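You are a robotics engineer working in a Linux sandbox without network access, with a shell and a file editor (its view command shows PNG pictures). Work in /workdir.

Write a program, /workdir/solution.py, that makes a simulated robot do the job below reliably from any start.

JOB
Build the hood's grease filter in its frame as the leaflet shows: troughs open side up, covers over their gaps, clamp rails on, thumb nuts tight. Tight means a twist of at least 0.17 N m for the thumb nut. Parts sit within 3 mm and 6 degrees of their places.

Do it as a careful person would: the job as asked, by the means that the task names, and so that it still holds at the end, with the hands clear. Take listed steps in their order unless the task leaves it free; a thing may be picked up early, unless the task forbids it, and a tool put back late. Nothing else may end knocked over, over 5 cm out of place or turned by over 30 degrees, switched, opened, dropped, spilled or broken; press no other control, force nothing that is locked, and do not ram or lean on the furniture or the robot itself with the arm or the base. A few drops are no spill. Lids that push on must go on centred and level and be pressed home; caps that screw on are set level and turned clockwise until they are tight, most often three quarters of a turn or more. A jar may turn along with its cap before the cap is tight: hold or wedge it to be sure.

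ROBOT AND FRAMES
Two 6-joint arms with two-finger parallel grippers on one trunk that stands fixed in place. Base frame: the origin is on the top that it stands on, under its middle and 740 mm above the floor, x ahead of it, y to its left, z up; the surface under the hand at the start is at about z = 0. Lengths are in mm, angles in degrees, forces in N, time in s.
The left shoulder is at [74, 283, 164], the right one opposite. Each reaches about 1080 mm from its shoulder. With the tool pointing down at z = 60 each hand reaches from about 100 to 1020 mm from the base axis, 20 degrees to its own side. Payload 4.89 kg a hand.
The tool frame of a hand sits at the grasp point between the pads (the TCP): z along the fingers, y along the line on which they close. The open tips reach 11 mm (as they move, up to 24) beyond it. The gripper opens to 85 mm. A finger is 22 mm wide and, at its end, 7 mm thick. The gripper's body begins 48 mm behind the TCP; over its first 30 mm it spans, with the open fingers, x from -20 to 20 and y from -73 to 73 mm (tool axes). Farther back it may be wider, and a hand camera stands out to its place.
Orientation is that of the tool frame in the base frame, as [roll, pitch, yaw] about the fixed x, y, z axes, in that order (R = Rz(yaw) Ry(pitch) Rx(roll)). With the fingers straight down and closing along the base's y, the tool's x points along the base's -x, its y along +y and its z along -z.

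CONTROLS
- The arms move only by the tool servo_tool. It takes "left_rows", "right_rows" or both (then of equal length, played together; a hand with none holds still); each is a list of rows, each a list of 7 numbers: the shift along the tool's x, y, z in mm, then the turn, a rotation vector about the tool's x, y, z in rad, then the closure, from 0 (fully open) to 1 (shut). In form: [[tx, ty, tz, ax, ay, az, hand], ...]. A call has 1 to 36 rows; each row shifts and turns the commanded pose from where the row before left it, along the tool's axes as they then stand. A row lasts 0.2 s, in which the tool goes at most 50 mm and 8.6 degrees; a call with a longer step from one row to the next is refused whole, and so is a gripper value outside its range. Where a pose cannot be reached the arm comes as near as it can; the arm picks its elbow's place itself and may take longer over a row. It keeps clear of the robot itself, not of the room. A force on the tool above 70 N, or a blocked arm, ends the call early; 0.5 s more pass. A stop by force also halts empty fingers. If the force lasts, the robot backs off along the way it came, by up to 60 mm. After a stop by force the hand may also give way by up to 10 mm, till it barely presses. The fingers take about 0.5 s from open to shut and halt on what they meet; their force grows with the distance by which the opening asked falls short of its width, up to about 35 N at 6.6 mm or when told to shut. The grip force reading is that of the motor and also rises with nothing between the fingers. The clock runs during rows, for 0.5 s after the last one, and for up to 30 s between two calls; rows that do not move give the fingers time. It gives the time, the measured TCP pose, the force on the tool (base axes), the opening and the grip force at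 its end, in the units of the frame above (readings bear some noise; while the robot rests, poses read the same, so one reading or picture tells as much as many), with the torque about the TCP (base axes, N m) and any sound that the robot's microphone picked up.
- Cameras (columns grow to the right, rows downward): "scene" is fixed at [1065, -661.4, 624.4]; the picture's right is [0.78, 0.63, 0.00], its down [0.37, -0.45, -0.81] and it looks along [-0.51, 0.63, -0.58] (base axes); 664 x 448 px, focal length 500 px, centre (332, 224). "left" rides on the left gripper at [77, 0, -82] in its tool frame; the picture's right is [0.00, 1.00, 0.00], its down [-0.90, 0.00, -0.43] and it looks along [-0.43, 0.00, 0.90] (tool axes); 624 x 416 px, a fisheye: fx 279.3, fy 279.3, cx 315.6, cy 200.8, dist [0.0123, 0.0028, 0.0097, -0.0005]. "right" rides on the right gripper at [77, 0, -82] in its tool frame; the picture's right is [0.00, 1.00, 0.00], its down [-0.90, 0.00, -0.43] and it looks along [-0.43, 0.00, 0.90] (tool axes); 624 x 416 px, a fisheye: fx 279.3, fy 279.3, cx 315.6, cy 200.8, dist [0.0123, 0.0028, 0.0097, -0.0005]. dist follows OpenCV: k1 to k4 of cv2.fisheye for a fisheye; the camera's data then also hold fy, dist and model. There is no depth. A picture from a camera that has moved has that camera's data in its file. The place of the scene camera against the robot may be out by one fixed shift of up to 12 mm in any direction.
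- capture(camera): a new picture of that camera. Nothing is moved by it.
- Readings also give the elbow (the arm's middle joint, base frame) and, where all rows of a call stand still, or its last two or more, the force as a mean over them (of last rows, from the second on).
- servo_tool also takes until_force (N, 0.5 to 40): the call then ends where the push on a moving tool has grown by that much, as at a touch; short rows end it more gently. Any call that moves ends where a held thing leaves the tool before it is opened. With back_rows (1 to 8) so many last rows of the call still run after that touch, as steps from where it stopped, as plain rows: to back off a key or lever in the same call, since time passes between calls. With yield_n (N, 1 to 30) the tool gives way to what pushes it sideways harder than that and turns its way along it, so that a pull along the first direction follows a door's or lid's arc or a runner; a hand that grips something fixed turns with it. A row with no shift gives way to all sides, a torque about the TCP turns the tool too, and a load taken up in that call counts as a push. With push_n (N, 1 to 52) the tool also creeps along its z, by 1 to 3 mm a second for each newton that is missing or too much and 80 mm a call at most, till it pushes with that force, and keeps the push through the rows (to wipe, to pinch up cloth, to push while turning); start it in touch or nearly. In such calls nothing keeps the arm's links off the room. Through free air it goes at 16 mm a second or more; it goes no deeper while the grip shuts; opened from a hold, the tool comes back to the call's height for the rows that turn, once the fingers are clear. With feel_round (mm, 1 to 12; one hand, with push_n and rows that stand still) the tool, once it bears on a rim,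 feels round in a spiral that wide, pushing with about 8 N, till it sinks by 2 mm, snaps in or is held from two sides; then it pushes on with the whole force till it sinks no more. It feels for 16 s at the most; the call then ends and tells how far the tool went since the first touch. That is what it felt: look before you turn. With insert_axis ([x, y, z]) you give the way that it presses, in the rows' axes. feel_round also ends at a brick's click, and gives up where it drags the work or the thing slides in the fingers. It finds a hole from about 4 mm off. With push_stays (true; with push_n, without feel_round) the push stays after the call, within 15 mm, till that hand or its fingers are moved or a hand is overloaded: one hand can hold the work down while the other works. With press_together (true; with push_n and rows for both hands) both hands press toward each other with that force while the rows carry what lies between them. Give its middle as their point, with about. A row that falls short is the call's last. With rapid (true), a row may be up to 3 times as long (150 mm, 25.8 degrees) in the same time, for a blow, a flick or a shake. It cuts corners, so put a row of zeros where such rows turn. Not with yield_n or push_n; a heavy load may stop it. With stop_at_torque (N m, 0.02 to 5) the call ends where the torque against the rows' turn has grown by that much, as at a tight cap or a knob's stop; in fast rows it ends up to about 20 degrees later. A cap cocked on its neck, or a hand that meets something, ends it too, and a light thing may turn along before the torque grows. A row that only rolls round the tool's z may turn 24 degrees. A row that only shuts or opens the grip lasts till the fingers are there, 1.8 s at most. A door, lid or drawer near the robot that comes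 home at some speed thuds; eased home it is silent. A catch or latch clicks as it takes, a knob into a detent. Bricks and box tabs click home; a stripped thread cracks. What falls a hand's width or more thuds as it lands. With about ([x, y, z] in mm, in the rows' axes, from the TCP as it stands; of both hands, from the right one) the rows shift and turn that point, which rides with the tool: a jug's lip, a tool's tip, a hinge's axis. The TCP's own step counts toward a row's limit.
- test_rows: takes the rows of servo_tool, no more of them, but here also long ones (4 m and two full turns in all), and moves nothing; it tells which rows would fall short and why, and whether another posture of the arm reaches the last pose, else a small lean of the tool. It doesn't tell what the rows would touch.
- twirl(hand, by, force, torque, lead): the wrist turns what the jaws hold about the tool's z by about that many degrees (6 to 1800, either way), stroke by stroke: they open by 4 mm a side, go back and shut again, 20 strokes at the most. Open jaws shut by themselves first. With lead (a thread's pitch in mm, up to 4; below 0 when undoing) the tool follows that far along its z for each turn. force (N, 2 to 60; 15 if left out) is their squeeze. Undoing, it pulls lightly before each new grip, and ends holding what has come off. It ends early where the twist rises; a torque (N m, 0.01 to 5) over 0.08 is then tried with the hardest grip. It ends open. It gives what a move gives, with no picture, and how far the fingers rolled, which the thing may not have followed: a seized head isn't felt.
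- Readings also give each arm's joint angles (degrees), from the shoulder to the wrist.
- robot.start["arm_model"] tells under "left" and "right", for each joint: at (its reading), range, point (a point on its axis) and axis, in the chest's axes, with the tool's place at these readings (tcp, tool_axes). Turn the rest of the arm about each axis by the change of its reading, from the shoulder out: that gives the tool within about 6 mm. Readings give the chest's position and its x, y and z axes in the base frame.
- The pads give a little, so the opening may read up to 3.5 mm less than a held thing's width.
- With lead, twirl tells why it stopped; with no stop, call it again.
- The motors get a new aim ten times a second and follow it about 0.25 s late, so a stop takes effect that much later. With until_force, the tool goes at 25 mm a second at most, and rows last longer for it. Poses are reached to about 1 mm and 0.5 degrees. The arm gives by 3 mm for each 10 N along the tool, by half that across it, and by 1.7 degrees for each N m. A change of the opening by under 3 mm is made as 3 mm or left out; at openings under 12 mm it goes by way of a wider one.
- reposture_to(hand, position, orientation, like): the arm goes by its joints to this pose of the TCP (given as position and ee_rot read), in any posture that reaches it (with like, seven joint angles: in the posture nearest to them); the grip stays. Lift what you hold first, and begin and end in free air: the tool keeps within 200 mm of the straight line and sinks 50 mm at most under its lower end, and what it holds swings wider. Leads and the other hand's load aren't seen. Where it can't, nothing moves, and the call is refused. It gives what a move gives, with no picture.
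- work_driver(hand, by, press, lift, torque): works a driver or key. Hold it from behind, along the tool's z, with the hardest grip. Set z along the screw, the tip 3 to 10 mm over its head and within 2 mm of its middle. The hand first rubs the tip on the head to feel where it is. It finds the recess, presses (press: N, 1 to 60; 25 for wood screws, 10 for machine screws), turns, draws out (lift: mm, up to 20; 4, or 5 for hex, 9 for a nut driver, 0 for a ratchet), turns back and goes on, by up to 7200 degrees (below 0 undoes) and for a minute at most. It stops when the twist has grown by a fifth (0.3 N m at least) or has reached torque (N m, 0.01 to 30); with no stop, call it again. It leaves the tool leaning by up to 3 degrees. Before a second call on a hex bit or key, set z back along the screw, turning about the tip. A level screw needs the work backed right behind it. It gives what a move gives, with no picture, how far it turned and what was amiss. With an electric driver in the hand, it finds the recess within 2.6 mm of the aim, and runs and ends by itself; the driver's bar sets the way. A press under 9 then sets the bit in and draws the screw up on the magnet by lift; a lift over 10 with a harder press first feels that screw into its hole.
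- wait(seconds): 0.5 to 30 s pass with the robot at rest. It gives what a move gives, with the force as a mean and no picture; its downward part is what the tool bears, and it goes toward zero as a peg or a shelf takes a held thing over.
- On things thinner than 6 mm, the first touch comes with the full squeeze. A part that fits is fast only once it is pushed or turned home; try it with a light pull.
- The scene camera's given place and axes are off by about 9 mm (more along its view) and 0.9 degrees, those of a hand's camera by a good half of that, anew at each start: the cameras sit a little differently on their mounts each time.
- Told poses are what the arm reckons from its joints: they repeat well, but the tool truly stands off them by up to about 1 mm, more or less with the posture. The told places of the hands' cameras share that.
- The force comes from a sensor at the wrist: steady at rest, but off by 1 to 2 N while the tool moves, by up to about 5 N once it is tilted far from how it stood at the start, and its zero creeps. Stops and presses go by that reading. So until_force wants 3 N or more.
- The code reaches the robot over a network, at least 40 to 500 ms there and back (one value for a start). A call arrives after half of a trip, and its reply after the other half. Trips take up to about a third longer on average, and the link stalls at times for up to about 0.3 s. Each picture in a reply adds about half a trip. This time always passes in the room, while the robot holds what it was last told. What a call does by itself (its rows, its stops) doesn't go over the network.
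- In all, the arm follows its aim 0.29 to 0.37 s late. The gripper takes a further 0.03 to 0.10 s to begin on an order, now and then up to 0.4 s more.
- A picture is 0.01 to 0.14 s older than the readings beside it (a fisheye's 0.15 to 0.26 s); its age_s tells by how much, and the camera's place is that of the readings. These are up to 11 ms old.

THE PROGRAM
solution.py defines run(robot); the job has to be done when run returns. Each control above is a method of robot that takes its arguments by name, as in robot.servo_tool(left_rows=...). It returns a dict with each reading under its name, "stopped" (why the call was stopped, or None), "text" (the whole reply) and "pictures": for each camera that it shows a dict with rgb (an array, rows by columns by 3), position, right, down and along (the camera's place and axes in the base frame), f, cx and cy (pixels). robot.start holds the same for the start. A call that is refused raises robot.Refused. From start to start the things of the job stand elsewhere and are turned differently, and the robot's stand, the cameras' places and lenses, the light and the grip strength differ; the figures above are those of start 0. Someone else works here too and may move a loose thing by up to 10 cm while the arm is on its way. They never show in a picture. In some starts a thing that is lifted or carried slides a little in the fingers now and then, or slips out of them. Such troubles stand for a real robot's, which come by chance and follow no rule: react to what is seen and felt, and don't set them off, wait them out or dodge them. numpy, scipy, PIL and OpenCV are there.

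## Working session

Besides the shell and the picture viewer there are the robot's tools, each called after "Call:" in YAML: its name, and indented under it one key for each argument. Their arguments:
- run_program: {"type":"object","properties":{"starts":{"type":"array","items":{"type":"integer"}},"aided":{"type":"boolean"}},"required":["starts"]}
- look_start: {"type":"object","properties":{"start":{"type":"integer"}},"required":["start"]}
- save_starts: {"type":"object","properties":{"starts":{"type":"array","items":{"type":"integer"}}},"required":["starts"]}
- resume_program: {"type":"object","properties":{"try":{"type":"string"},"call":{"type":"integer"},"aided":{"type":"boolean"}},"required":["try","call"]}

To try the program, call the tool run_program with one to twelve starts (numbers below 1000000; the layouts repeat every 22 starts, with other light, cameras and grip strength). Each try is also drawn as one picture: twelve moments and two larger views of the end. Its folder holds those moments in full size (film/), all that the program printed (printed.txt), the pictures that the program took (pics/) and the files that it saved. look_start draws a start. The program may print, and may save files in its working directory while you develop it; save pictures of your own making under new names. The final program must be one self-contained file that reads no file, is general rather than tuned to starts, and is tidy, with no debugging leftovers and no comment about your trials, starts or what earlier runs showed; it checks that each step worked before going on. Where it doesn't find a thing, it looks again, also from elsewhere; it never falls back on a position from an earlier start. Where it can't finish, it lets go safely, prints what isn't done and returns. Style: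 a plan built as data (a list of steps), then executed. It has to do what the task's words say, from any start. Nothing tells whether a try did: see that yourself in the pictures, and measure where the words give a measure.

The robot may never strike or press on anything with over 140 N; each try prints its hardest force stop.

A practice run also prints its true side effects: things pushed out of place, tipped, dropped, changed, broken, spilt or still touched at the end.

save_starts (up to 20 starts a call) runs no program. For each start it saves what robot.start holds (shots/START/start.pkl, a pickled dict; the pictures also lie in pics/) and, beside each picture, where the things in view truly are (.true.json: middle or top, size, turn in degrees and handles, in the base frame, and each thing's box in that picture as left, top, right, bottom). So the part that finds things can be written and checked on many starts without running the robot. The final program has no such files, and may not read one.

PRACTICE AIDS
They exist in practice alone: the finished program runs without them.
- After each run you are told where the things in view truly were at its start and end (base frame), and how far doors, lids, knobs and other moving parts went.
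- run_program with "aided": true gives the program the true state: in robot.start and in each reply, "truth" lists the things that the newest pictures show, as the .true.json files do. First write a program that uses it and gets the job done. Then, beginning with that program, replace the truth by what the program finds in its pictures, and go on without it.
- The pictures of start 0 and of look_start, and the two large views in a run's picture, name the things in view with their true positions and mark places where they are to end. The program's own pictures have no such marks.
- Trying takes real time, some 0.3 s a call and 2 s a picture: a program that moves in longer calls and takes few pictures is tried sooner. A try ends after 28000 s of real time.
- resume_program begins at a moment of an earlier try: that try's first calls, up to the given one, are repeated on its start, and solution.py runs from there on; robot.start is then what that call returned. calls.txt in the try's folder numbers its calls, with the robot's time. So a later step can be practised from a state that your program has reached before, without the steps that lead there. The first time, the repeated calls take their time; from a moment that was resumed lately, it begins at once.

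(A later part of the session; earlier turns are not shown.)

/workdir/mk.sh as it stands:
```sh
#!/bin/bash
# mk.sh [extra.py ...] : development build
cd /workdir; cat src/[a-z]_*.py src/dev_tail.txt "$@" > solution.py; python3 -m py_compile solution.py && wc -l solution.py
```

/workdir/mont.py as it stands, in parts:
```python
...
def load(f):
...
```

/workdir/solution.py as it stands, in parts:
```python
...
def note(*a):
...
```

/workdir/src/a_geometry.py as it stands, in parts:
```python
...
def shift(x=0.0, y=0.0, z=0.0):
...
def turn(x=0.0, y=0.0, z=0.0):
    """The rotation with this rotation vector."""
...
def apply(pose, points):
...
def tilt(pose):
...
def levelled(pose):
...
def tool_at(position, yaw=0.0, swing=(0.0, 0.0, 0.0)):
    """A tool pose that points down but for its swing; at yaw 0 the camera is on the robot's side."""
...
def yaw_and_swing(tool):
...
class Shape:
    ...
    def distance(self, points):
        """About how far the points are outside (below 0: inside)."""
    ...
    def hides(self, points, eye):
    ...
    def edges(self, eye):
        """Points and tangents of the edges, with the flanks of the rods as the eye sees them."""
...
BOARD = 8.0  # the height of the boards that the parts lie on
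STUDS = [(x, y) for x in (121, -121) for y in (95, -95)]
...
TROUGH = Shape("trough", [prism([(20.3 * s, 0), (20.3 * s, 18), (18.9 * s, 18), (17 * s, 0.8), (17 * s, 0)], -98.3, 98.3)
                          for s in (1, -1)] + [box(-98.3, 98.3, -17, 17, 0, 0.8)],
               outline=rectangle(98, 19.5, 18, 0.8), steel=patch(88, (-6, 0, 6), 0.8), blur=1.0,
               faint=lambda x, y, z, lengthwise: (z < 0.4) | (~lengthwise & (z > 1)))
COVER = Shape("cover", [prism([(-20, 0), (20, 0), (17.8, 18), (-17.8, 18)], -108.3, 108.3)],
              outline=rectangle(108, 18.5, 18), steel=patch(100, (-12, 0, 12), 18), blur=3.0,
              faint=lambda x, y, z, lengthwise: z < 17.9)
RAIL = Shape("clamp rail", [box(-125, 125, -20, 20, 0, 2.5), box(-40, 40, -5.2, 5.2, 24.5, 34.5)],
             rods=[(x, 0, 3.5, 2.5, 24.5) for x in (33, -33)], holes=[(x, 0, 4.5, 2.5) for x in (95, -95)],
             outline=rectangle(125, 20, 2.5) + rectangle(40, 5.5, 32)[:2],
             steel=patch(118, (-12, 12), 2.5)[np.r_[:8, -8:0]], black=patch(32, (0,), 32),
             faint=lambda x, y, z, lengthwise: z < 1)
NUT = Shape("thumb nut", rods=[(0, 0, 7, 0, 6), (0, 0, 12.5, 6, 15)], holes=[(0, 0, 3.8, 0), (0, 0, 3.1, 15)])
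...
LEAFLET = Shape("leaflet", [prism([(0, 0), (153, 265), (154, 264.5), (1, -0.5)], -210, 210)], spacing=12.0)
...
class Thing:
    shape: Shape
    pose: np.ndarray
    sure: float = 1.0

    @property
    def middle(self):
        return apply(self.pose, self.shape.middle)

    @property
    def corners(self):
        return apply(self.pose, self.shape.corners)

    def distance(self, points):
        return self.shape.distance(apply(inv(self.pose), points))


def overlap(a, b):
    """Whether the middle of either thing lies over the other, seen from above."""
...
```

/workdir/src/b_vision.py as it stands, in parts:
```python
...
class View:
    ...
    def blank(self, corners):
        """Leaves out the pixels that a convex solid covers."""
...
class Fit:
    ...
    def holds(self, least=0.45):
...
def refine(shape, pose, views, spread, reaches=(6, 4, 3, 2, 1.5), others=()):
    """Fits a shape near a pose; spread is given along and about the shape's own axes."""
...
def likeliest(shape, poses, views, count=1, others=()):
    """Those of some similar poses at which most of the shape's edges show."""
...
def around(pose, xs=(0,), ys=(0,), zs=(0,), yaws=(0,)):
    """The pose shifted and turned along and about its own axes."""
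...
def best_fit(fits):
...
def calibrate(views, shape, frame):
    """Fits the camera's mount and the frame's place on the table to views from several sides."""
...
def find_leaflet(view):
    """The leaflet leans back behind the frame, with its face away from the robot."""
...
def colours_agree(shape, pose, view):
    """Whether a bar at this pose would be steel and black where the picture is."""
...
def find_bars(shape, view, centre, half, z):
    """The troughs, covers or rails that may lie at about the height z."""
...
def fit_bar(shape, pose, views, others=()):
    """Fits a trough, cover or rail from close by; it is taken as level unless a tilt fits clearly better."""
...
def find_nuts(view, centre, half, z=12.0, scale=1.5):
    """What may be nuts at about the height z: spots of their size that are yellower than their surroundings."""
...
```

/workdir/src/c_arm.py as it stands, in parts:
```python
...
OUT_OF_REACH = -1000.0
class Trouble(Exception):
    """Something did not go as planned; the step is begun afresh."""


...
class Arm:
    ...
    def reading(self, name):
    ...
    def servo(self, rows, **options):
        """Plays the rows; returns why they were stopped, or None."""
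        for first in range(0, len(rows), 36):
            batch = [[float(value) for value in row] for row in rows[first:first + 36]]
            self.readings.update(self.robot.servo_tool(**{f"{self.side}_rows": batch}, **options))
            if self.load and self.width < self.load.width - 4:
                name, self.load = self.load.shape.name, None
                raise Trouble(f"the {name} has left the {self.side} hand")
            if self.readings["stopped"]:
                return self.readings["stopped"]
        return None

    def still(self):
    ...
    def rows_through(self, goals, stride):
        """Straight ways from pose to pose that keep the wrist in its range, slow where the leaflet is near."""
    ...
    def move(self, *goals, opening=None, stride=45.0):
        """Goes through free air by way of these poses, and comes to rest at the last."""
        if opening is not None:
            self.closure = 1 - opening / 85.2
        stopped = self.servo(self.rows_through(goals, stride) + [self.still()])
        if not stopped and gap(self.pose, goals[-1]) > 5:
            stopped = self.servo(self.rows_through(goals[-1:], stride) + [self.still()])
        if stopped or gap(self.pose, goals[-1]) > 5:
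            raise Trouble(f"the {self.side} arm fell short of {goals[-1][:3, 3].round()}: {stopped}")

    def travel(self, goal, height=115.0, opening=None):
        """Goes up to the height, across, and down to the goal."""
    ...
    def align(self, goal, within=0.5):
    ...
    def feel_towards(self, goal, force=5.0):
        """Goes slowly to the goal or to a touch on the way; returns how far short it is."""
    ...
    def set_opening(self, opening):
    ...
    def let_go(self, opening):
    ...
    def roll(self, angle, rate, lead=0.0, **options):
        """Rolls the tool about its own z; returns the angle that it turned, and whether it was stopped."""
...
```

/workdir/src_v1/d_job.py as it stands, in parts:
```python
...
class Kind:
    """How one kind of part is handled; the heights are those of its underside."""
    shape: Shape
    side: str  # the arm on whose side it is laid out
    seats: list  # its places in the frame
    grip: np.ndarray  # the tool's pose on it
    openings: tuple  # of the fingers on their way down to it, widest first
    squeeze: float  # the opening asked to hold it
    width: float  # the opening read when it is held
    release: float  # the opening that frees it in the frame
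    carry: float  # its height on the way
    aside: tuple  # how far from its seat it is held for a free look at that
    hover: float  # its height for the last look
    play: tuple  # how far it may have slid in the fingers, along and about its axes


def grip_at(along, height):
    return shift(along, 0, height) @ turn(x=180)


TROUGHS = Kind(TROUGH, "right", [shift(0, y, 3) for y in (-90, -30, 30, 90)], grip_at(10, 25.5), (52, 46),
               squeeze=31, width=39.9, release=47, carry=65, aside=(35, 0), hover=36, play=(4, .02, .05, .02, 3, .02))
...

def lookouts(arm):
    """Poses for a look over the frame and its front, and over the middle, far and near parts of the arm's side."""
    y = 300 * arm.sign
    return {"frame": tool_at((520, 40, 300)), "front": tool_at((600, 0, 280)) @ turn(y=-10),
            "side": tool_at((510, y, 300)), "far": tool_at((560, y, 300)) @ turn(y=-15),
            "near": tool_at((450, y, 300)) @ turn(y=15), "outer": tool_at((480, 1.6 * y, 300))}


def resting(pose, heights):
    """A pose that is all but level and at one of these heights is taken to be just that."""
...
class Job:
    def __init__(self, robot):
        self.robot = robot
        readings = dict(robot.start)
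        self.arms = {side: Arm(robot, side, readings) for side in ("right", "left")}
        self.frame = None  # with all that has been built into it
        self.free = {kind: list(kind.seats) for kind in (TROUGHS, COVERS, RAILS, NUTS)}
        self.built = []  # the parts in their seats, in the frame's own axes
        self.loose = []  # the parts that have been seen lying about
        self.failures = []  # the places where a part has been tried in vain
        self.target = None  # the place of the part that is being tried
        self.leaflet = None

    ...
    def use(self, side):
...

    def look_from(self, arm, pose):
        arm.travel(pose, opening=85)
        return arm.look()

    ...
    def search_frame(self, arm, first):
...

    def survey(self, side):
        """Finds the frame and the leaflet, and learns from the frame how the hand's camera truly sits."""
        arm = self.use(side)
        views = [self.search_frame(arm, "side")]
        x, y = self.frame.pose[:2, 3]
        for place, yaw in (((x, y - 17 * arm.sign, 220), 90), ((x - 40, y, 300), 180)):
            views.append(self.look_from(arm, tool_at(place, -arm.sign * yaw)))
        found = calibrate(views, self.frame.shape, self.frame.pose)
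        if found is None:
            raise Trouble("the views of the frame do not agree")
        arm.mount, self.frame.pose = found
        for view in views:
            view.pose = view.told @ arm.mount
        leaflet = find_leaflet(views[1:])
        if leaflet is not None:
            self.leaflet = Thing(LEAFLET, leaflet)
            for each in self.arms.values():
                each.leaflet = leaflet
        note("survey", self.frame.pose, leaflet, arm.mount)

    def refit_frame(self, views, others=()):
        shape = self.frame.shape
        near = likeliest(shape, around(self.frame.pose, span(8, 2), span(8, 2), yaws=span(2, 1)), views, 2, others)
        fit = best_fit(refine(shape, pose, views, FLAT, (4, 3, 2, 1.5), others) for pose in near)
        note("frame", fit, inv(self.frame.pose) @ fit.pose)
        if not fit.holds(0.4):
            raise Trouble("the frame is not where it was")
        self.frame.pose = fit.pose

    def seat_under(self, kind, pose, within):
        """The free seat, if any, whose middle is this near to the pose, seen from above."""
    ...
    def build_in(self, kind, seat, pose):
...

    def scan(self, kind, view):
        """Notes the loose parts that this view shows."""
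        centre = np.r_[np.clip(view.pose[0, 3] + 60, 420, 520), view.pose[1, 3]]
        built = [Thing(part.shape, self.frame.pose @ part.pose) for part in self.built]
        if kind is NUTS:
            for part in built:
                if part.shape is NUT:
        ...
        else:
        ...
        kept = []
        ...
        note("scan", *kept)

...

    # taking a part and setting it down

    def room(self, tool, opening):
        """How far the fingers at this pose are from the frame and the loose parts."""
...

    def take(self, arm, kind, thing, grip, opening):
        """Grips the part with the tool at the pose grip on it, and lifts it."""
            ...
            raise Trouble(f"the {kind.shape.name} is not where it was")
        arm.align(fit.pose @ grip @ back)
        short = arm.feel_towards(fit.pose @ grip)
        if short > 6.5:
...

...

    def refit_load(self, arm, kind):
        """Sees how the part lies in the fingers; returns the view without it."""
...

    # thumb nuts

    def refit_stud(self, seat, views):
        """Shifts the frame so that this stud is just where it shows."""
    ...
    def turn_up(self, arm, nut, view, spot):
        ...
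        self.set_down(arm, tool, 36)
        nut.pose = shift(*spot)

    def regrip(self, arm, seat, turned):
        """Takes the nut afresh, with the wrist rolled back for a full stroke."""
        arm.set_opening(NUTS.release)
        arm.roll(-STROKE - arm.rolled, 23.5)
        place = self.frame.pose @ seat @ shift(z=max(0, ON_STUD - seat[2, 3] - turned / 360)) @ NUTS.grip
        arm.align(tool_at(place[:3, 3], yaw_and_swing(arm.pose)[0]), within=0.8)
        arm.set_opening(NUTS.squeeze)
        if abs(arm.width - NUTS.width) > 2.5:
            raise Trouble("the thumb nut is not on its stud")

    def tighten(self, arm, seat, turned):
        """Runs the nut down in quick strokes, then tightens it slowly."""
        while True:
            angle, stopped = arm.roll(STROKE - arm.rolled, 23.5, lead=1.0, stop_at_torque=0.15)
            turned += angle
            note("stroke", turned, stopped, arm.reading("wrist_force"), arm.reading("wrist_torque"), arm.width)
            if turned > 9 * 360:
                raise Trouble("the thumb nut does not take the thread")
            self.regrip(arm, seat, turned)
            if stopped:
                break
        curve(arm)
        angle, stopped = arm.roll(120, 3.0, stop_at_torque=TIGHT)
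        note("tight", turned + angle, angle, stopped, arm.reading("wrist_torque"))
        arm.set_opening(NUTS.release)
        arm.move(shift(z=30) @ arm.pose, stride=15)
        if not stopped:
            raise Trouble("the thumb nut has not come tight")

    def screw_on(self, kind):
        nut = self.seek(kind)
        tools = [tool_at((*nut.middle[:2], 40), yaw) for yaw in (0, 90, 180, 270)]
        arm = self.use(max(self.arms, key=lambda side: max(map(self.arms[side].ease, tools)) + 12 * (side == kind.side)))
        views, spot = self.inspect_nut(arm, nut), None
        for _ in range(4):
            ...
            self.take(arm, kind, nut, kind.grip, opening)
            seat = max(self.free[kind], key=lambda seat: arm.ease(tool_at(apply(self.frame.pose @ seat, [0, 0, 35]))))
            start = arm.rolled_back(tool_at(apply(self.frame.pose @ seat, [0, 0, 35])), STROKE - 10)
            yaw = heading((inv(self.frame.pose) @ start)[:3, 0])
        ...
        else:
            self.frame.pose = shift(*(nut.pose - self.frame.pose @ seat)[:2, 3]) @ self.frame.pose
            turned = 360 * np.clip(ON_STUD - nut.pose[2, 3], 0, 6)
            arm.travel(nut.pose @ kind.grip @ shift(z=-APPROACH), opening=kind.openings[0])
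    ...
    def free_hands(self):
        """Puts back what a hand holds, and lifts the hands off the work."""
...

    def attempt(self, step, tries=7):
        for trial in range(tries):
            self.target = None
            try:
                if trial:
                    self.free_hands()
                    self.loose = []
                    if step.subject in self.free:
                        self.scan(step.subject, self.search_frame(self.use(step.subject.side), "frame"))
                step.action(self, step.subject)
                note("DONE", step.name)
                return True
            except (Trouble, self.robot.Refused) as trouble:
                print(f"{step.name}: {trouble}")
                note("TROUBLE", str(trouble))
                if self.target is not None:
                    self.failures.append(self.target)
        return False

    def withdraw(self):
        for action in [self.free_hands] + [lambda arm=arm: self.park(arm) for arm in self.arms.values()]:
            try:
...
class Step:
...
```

```bash
cd /workdir && python3 - <<'EOF'
def sub(f,a,b):
    s=open(f).read(); assert s.count(a)==1,(f,s.count(a),a); open(f,'w').write(s.replace(a,b))
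def between(f,a,b,new):
    s=open(f).read(); i=s.index(a); j=s.index(b,i); open(f,'w').write(s[:i]+new+s[j:])
A,B,C,D=[f'src/{x}.py' for x in ('a_geometry','b_vision','c_arm','d_job')]

sub(C,'''    """Something did not go as planned; the step is begun afresh."""
''','''    """Something did not go as planned; the step is begun afresh. place is where a part was lost."""

    def __init__(self, text, place=None):
        super().__init__(text)
        self.place = place
''')
sub(C,'''raise Trouble(f"the {name} has left the {self.side} hand")''','''raise Trouble(f"the {name} has left the {self.side} hand", self.reading("position"))''')
sub(C,'''        stopped = self.servo(self.rows_through(goals, stride) + [self.still()])''',
      '''        stopped = self.servo(self.rows_through(goals, stride) + [self.still()] * (2 if stride > 25 else 1))''')
sub(C,'''    @property
    def held(self):
        return [Thing(self.load.shape, self.pose @ self.load.pose)] if self.load else []
''','''    @property
    def twist(self):
        return self.reading("wrist_torque")[2]

    @property
    def held(self):
        return Thing(self.load.shape, self.pose @ self.load.pose)
''')

between(D,'    carry: float','def grip_at','''    carry: float  # its height on the way
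    aside: tuple  # how far from its seat it is held for a free look at both
    hover: float  # its height for the last look
    play: tuple  # how far it may have slid in the fingers, along and about its axes
    proud: float  # how far above its seat it may seem to be when it lies in it
    peer: float = 0.0  # how far the tool leans to see both of its ends in the frame


''')
between(D,'TROUGHS = Kind','def lookouts','''TROUGHS = Kind(TROUGH, "right", [shift(0, y, 3) for y in (-90, -30, 30, 90)], grip_at(10, 25.5), (52, 46), squeeze=31,
               width=39.9, release=47, carry=65, aside=(60, 0), hover=36, play=(4, .8, 1.5, 1.5, 3, .4), proud=2.2, peer=25)
COVERS = Kind(COVER, "left", [shift(0, y, 14) for y in (-60, 0, 60)], grip_at(24, 27), (52, 46), squeeze=31,
              width=39.9, release=47, carry=65, aside=(60, 0), hover=36, play=(4, .8, .05, .02, 3, .4), proud=4)
RAILS = Kind(RAIL, "left", [shift(x, 0, 32) @ turn(z=90) for x in (121, -121)], grip_at(8, 44.5), (30,), squeeze=0,
             width=12, release=20, carry=82, aside=(0, 40), hover=52, play=(4, 1, 2, 1, 3, 1), proud=4)
NUTS = Kind(NUT, "right", [shift(x, y, 35) for x, y in STUDS], grip_at(0, 26.5), (36, 32), squeeze=15,
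            width=24, release=33, carry=82, aside=(-35, 0), hover=70, play=(2, .3, 1, .02, 5, .02), proud=3)

APPROACH = 19.0  # the way from the last look at a part down to the grip
ON_STUD = 41.5  # the height of a nut that has dropped onto the start of its thread
THREAD = 6 * 360  # how far it turns from there down to the rail
STROKE = 150.0  # how far the wrist rolls to either side when it turns a nut
TIGHT = 0.26  # N m
RETRIES = [(0, 0), (0, 0), (1.2, 0), (-1.2, 0), (0, 1.2), (0, -1.2), (0, 0)]  # shifts for a part that is caught
FLAT = (4, 4, 0.5, 0.02, 0.02, 1.5)  # the spread of a fit that only slides and turns on the bench
NEAR = 130.0  # how far from the hand a lost part may come to lie


''')
sub(D,'''        self.target = None  # the place of the part that is being tried
''','''        self.target = None  # where the part in work was first seen
        self.handled = None  # where it was last touched
        self.stray = None  # where a failed attempt has left a part
''')
sub(D,'''    def look_from(self, arm, pose):''','''    def handiest(self, tools, side):
        """Uses the arm that stands best at one of these poses; that of the given side is preferred."""
        return self.use(max(self.arms, key=lambda each: max(map(self.arms[each].ease, tools)) + 12 * (each == side)))

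    def look_from(self, arm, pose):''')
between(D,'    def survey(self, side):','    def refit_frame','''    def survey(self, side):
        """Finds the frame, and learns from it how the hand's camera truly sits."""
        arm = self.use(side)
        views = [self.search_frame(arm, "side")]
        x, y = np.maximum(self.frame.pose[:2, 3], (450, 10))
        for place, yaw in (((x, y - 17 * arm.sign, 220), 90), ((x - 40, y, 300), 180)):
            views.append(self.look_from(arm, tool_at(place, -arm.sign * yaw)))
        found = calibrate(views, self.frame.shape, self.frame.pose)
        if found is None:
            raise Trouble("the views of the frame do not agree")
        arm.mount, self.frame.pose = found
        note("survey", self.frame.pose, arm.mount)

    def locate_leaflet(self, side):
        """Finds the leaflet, which stands in the upper arms' way."""
        arm = self.use(side)
        for y, z in ((150, 520), (130, 600), (220, 560)):
            pose = find_leaflet(self.look_from(arm, tool_at((350, y * arm.sign, z), -170 * arm.sign) @ turn(y=-10)))
            note("leaflet", pose)
            if pose is not None:
                self.leaflet = Thing(LEAFLET, pose)
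                for each in self.arms.values():
                    each.leaflet = pose
                return

''')
between(D,'    def scan(self, kind, view):','    # taking a part and','''    def mistaken(self, thing, view):
        """Whether what looks like a loose part is rather the leaflet, the frame or something built into it."""
        if self.leaflet and LEAFLET.hides(apply(inv(self.leaflet.pose), [thing.middle]),
                                          apply(inv(self.leaflet.pose), view.pose[:3, 3]))[0]:
            return True
        if thing.shape is NUT or not overlap(thing, self.frame):
            return not 100 < thing.middle[0] < 740
        if self.stray is None or (self.frame.distance(apply(thing.pose, thing.shape.steel)) < -3).mean() > 0.3:
            return True
        twins = [part.pose for part in self.built] + ([] if thing.shape is RAIL else RAILS.seats)
        return any(abs(local[1, 3]) < 12 and abs(local[0, 0]) > 0.99
                   for local in (inv(self.frame.pose @ twin) @ thing.pose for twin in twins))

    def scan(self, kind, view):
        """Notes the loose parts that this view shows."""
        centre = np.r_[np.clip(view.pose[0, 3] + 60, 420, 520), view.pose[1, 3]]
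        if kind is NUTS:
            for part in self.built:
                if part.shape is NUT:
                    view.blank(apply(self.frame.pose, part.middle + 1.6 * (part.corners - part.middle)))
            found = find_nuts(view, centre, 360)
        else:
            found = [bar for shape in ([COVER, RAIL] if kind is COVERS else [kind.shape])
                     for z in ((BOARD,) if self.stray is None else (BOARD, 30))
                     for bar in find_bars(shape, view, centre, 240, z)]
        kept = []
        for thing in sorted(found, key=lambda thing: -thing.sure):
            if not self.mistaken(thing, view) and not any(
                    overlap(thing, other) and abs(thing.pose[:3, 0] @ other.pose[:3, 0]) > 0.95 for other in kept):
                kept.append(thing)
        self.loose = kept + [thing for thing in self.loose if not any(overlap(thing, new) for new in kept)]
        note("scan", *kept)

    def near_stray(self, thing):
        return self.stray is not None and norm((thing.middle - self.stray)[:2]) < NEAR

    def promise(self, thing):
        return (thing.sure + 0.25 * self.near_stray(thing)
                - 0.25 * sum(norm((thing.middle - place)[:2]) < 25 for place in self.failures))

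    def seek(self, kind):
        """The next part of this kind: what lies on the frame or on other parts goes first."""
        def known(least):
            return [thing for thing in self.loose if thing.shape is kind.shape and self.promise(thing) > least]

        other = "left" if kind.side == "right" else "right"
        tour = ([(kind.side, name) for name in ("front", "far", "near", "outer", "frame")]
                + [(other, "far"), (other, "near")] if kind is NUTS
                else [(kind.side, name) for name in ("side", "far", "near", "outer", "frame")])
        for side, name in tour:
            if known(0.7):
                break
            arm = self.use(side)
            self.scan(kind, self.look_from(arm, lookouts(arm)[name]))
        candidates = known(0.7) or known(0.0)
        if not candidates:
            raise Trouble(f"no {kind.shape.name} is to be seen")
        thing = max(candidates, key=lambda thing: overlap(thing, self.frame) + (
            0.001 * thing.middle[1] if kind is NUTS else self.promise(thing) + 0.1 * (thing.middle[2] > 30)))
        self.loose.remove(thing)
        self.target = thing.middle
        return thing

    def touch(self, thing):
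        """Notes where the part in work is; it is no stray any more."""
        self.handled = thing.middle
        if self.near_stray(thing):
            self.stray = None

    def look_again(self, kind):
        """Forgets where things lay, and looks for the frame and for a part that has gone astray."""
        self.loose = []
        self.scan(kind, self.search_frame(self.use(kind.side), "frame"))
        if self.stray is not None:
            above = tool_at((max(self.stray[0], 430), self.stray[1], 260))
            self.scan(kind, self.look_from(self.handiest([above], kind.side), above))

''')
sub(D,'''        arm.align(fit.pose @ grip @ back)
''','''        self.touch(thing)
        arm.align(fit.pose @ grip @ back)
''')
between(D,'    def refit_load(self, arm, kind):','    # thumb nuts','''    def refit_load(self, arm, kind, view):
        """Sees how the part lies in the fingers."""
        def fit(starts, count):
            return best_fit(refine(kind.shape, pose, [view], kind.play)
                            for pose in [held] + list(likeliest(kind.shape, starts, [view], count)))

        held = arm.held.pose
        best = fit(around(held, span(2, 1), span(3, 0.75)), 1) if kind.shape is not NUT else fit([held], 0)
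        if not best.holds(0.5):
            wide = fit([held @ shift(x, y, z) @ turn(y=pitch) for pitch in span(15, 1.5)
                        for x in span(16, 2) for y in span(1.5, 1.5) for z in span(6, 3)], 3)
            best = wide if wide.share > best.share + 0.08 or not best.holds(0.35) else best
        note("held", best, inv(held) @ best.pose)
        if not best.holds(0.35):
            raise Trouble(f"the {kind.shape.name} has turned in the fingers")
        arm.load.pose = inv(arm.pose) @ best.pose

    def set_in(self, arm, kind, seat, rest):
        """Brings the held part over its seat and lowers it till it is borne at the height rest."""
        def tool(height, x=0.0, y=0.0):
            return self.frame.pose @ seat @ shift(x, y, height - seat[2, 3]) @ inv(arm.load.pose)

        def look(at_load):
            view = arm.look()
            if at_load:
                self.refit_load(arm, kind, view)
            view.blank(arm.held.corners)
            return view

        # Down in the frame the ends of a trough or cover are lost among the frame's own edges.
        sunk = rest < 32
        for trial, retry in enumerate(RETRIES):
            if sunk or not trial:
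                site = tool(kind.carry, kind.aside[0] + 10 * (trial % 3), np.copysign(kind.aside[1], inv(seat)[1, 3]))
                arm.travel(site, height=site[2, 3])
                views = [look(at_load=True)]
                self.refit_frame(views)
            arm.move(tool(max(kind.hover, 56)), tool(kind.hover), stride=20)
            views = [look(at_load=False)] if sunk else [views[0], look(at_load=True)]
            self.refit_frame(views)
            if kind is NUTS:
                self.refit_stud(seat, views)
            arm.align(tool(kind.hover, *retry))
            if kind.hover > 53:
                arm.move(tool(52, *retry), stride=20)
            arm.feel_towards(tool(rest - 3, *retry))
            above = (inv(self.frame.pose) @ arm.held.pose)[2, 3] - rest
            note("set", above, arm.reading("wrist_force"), arm.reading("wrist_torque"))
            if above < 2.5:
                self.frame.pose = shift(*(self.frame.pose @ seat)[:3, :2] @ retry) @ self.frame.pose
                self.handled = arm.held.middle
                return
            arm.move(shift(z=12) @ arm.pose, stride=15)
        raise Trouble(f"the {kind.shape.name} does not go into its seat")

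    # troughs, covers and rails

    def grip_on(self, arm, kind, bar):
        """Turns the bar's pose end for end if it is better gripped so; returns the opening for that."""
        def merit(choice):
            tool = bar.pose @ turn(z=choice[0]) @ kind.grip
            return arm.ease(tool) + 4 * min(self.room(tool, choice[1]), 4) + 0.2 * choice[1]

        angle, opening = max(((angle, opening) for angle in (0, 180) for opening in kind.openings), key=merit)
        bar.pose = bar.pose @ turn(z=angle)
        return opening

    def inspect_bar(self, kind, bar, side):
        """Sees from close by how a bar lies; returns the free seat that it lies in, if any."""
        in_frame = overlap(bar, self.frame)
        tools = [levelled(bar.pose) @ turn(z=angle) @ turn(y=-kind.peer * in_frame) @ shift(z=75) @ kind.grip
                 for angle in (0, 180)]
        arm = self.handiest(tools, side)
        arm.travel(max(tools, key=arm.ease), height=95 if in_frame else 115, opening=kind.openings[0])
        view = arm.look()
        if in_frame:
            self.refit_frame([view], [bar])
        fit = fit_bar(kind.shape, bar.pose, [view], self.loose + [self.frame])
        note("bar", fit, fit.pose, inv(self.frame.pose) @ fit.pose)
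        if not fit.holds(0.45) or not colours_agree(kind.shape, fit.pose, view):
            raise Trouble(f"no {kind.shape.name} lies where one was seen")
        bar.pose = resting(fit.pose, (kind.seats[0][2, 3], 32) if in_frame else (0, BOARD))
        seat = self.seat_under(kind, fit.pose, 3.2)
        if seat is not None:
            off = inv(self.frame.pose @ seat) @ fit.pose
            if off[2, 3] < kind.proud and abs(off[0, 0]) > np.cos(np.radians(2)) and tilt(off) < 5:
                return seat
        return None

    def route(self, kind, bar):
        """The arm that moves the bar next, the seat that it takes it to, and the seat that it is meant for.

        A seat that the arm on the bars' side cannot reach is filled first, by way of one that both reach.
        """
        def ease(side, pose):
            return max(self.arms[side].ease(pose @ turn(z=angle) @ kind.grip) for angle in (0, 180))

        def merit(choice):
            side, seat = choice
            worst = min(ease(side, bar.pose), ease(side, self.frame.pose @ seat))
            return (worst > (OUT_OF_REACH if side == kind.side else -10), seat is goal, side == kind.side, worst)

        beyond = [seat for seat in self.free[kind] if ease(kind.side, self.frame.pose @ seat) == OUT_OF_REACH]
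        under = self.seat_under(kind, bar.pose, 25)
        goal = (beyond + ([] if under is None else [under]) + self.free[kind])[0]
        return *max(((side, seat) for side in self.arms for seat in self.free[kind]), key=merit), goal

    def lay_bar(self, kind):
        bar, side = self.seek(kind), kind.side
        for _ in range(5):
            lies_in = self.inspect_bar(kind, bar, side)
            side, seat, goal = self.route(kind, bar)
            if lies_in is goal:
                self.touch(bar)
                return self.build_in(kind, goal, inv(self.frame.pose) @ bar.pose)
            arm = self.use(side)
            opening = self.grip_on(arm, kind, bar)
            self.take(arm, kind, bar, kind.grip, opening)
            seat = max((seat @ turn(z=angle) for angle in (0, 180)), key=lambda seat: sum(
                arm.ease(self.frame.pose @ seat @ shift(x) @ kind.grip) for x in (0, kind.aside[0] + 20)))
            self.set_in(arm, kind, seat, seat[2, 3])
            bar.pose = self.frame.pose @ seat
            arm.let_go(kind.release)
            arm.move(shift(z=30) @ arm.pose, stride=15)
        raise Trouble(f"the {kind.shape.name} does not stay in its seat")

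''')
sub(D,'''        nut.pose = shift(*spot)
''','''        nut.pose = shift(*spot)
        self.touch(nut)
''')
between(D,'    def regrip(self','    def screw_on','''    def regrip(self, arm, seat, turned):
        """Takes the nut afresh, with the wrist rolled back for a full stroke; returns the twist read before that."""
        arm.set_opening(NUTS.release)
        arm.roll(-STROKE - arm.rolled, 23.5)
        place = self.frame.pose @ seat @ shift(z=max(0, ON_STUD - seat[2, 3] - turned / 360)) @ NUTS.grip
        arm.align(tool_at(place[:3, 3], yaw_and_swing(arm.pose)[0]), within=0.8)
        unloaded = arm.twist
        arm.set_opening(NUTS.squeeze)
        if abs(arm.width - NUTS.width) > 2.5:
            raise Trouble("the thumb nut is not on its stud")
        return unloaded

    def tighten(self, arm, seat, turned):
        """Runs the nut down in quick strokes, then tightens it by small steps till the twist is reached."""
        while turned < THREAD + 1100:
            rate = 23.5 if turned < THREAD - 400 else 12
            angle, stopped = arm.roll(STROKE - arm.rolled, rate, lead=1.0, stop_at_torque=0.15)
            turned += angle
            note("stroke", turned, stopped, arm.reading("wrist_force"), arm.reading("wrist_torque"), arm.width)
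            unloaded = self.regrip(arm, seat, turned)
            for _ in range(15 if stopped else 0):
                turned += arm.roll(3.5, 4)[0]
                note("step", turned, arm.twist - unloaded)
                if abs(arm.twist - unloaded) > TIGHT:
                    arm.set_opening(NUTS.release)
                    return arm.move(shift(z=30) @ arm.pose, stride=15)
        raise Trouble("the thumb nut does not come tight")

''')
sub(D,'''        tools = [tool_at((*nut.middle[:2], 40), yaw) for yaw in (0, 90, 180, 270)]
        arm = self.use(max(self.arms, key=lambda side: max(map(self.arms[side].ease, tools)) + 12 * (side == kind.side)))
''','''        arm = self.handiest([tool_at((*nut.middle[:2], 40), yaw) for yaw in (0, 90, 180, 270)], kind.side)
''')
sub(D,'''            seat = max(self.free[kind], key=lambda seat: arm.ease(tool_at(apply(self.frame.pose @ seat, [0, 0, 35]))))
''','''            seat = max(self.free[kind], key=lambda seat: arm.sign * (self.frame.pose @ seat)[1, 3])
''')
sub(D,'''            self.frame.pose = shift(*(nut.pose - self.frame.pose @ seat)[:2, 3]) @ self.frame.pose
''','''            self.touch(nut)
            self.frame.pose = shift(*(nut.pose - self.frame.pose @ seat)[:2, 3]) @ self.frame.pose
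''')
between(D,'    def attempt(self','    def withdraw','''    def attempt(self, step, tries=7):
        for trial in range(tries):
            self.target = self.handled = None
            try:
                if trial:
                    self.free_hands()
                    if step.subject in self.free:
                        self.look_again(step.subject)
                step.action(self, step.subject)
                note("DONE", step.name)
                return True
            except (Trouble, self.robot.Refused) as trouble:
                print(f"{step.name}: {trouble}")
                note("TROUBLE", str(trouble))
                if self.target is not None:
                    self.failures.append(self.target)
                for place in (self.handled, getattr(trouble, "place", None)):
                    self.stray = self.stray if place is None else place
        return False

''')
between(D,'PLAN = ','def run','''def steps(action, kind):
    return [Step(f"{kind.shape.name} {number + 1}", action, kind) for number in range(len(kind.seats))]


PLAN = [
    Step("survey by the left hand", Job.survey, "left"),
    Step("look at the leaflet", Job.locate_leaflet, "left"),
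    Step("survey by the right hand", Job.survey, "right"),
    *steps(Job.lay_bar, TROUGHS),
    *steps(Job.lay_bar, COVERS),
    *steps(Job.lay_bar, RAILS),
    Step("second look at the leaflet", Job.locate_leaflet, "right"),
    *steps(Job.screw_on, NUTS),
]


''')
EOF
grep -n "held\[0\]\|grips_on\|curve" src/*.py; ./mk.sh
```

```text
1540 solution.py
```

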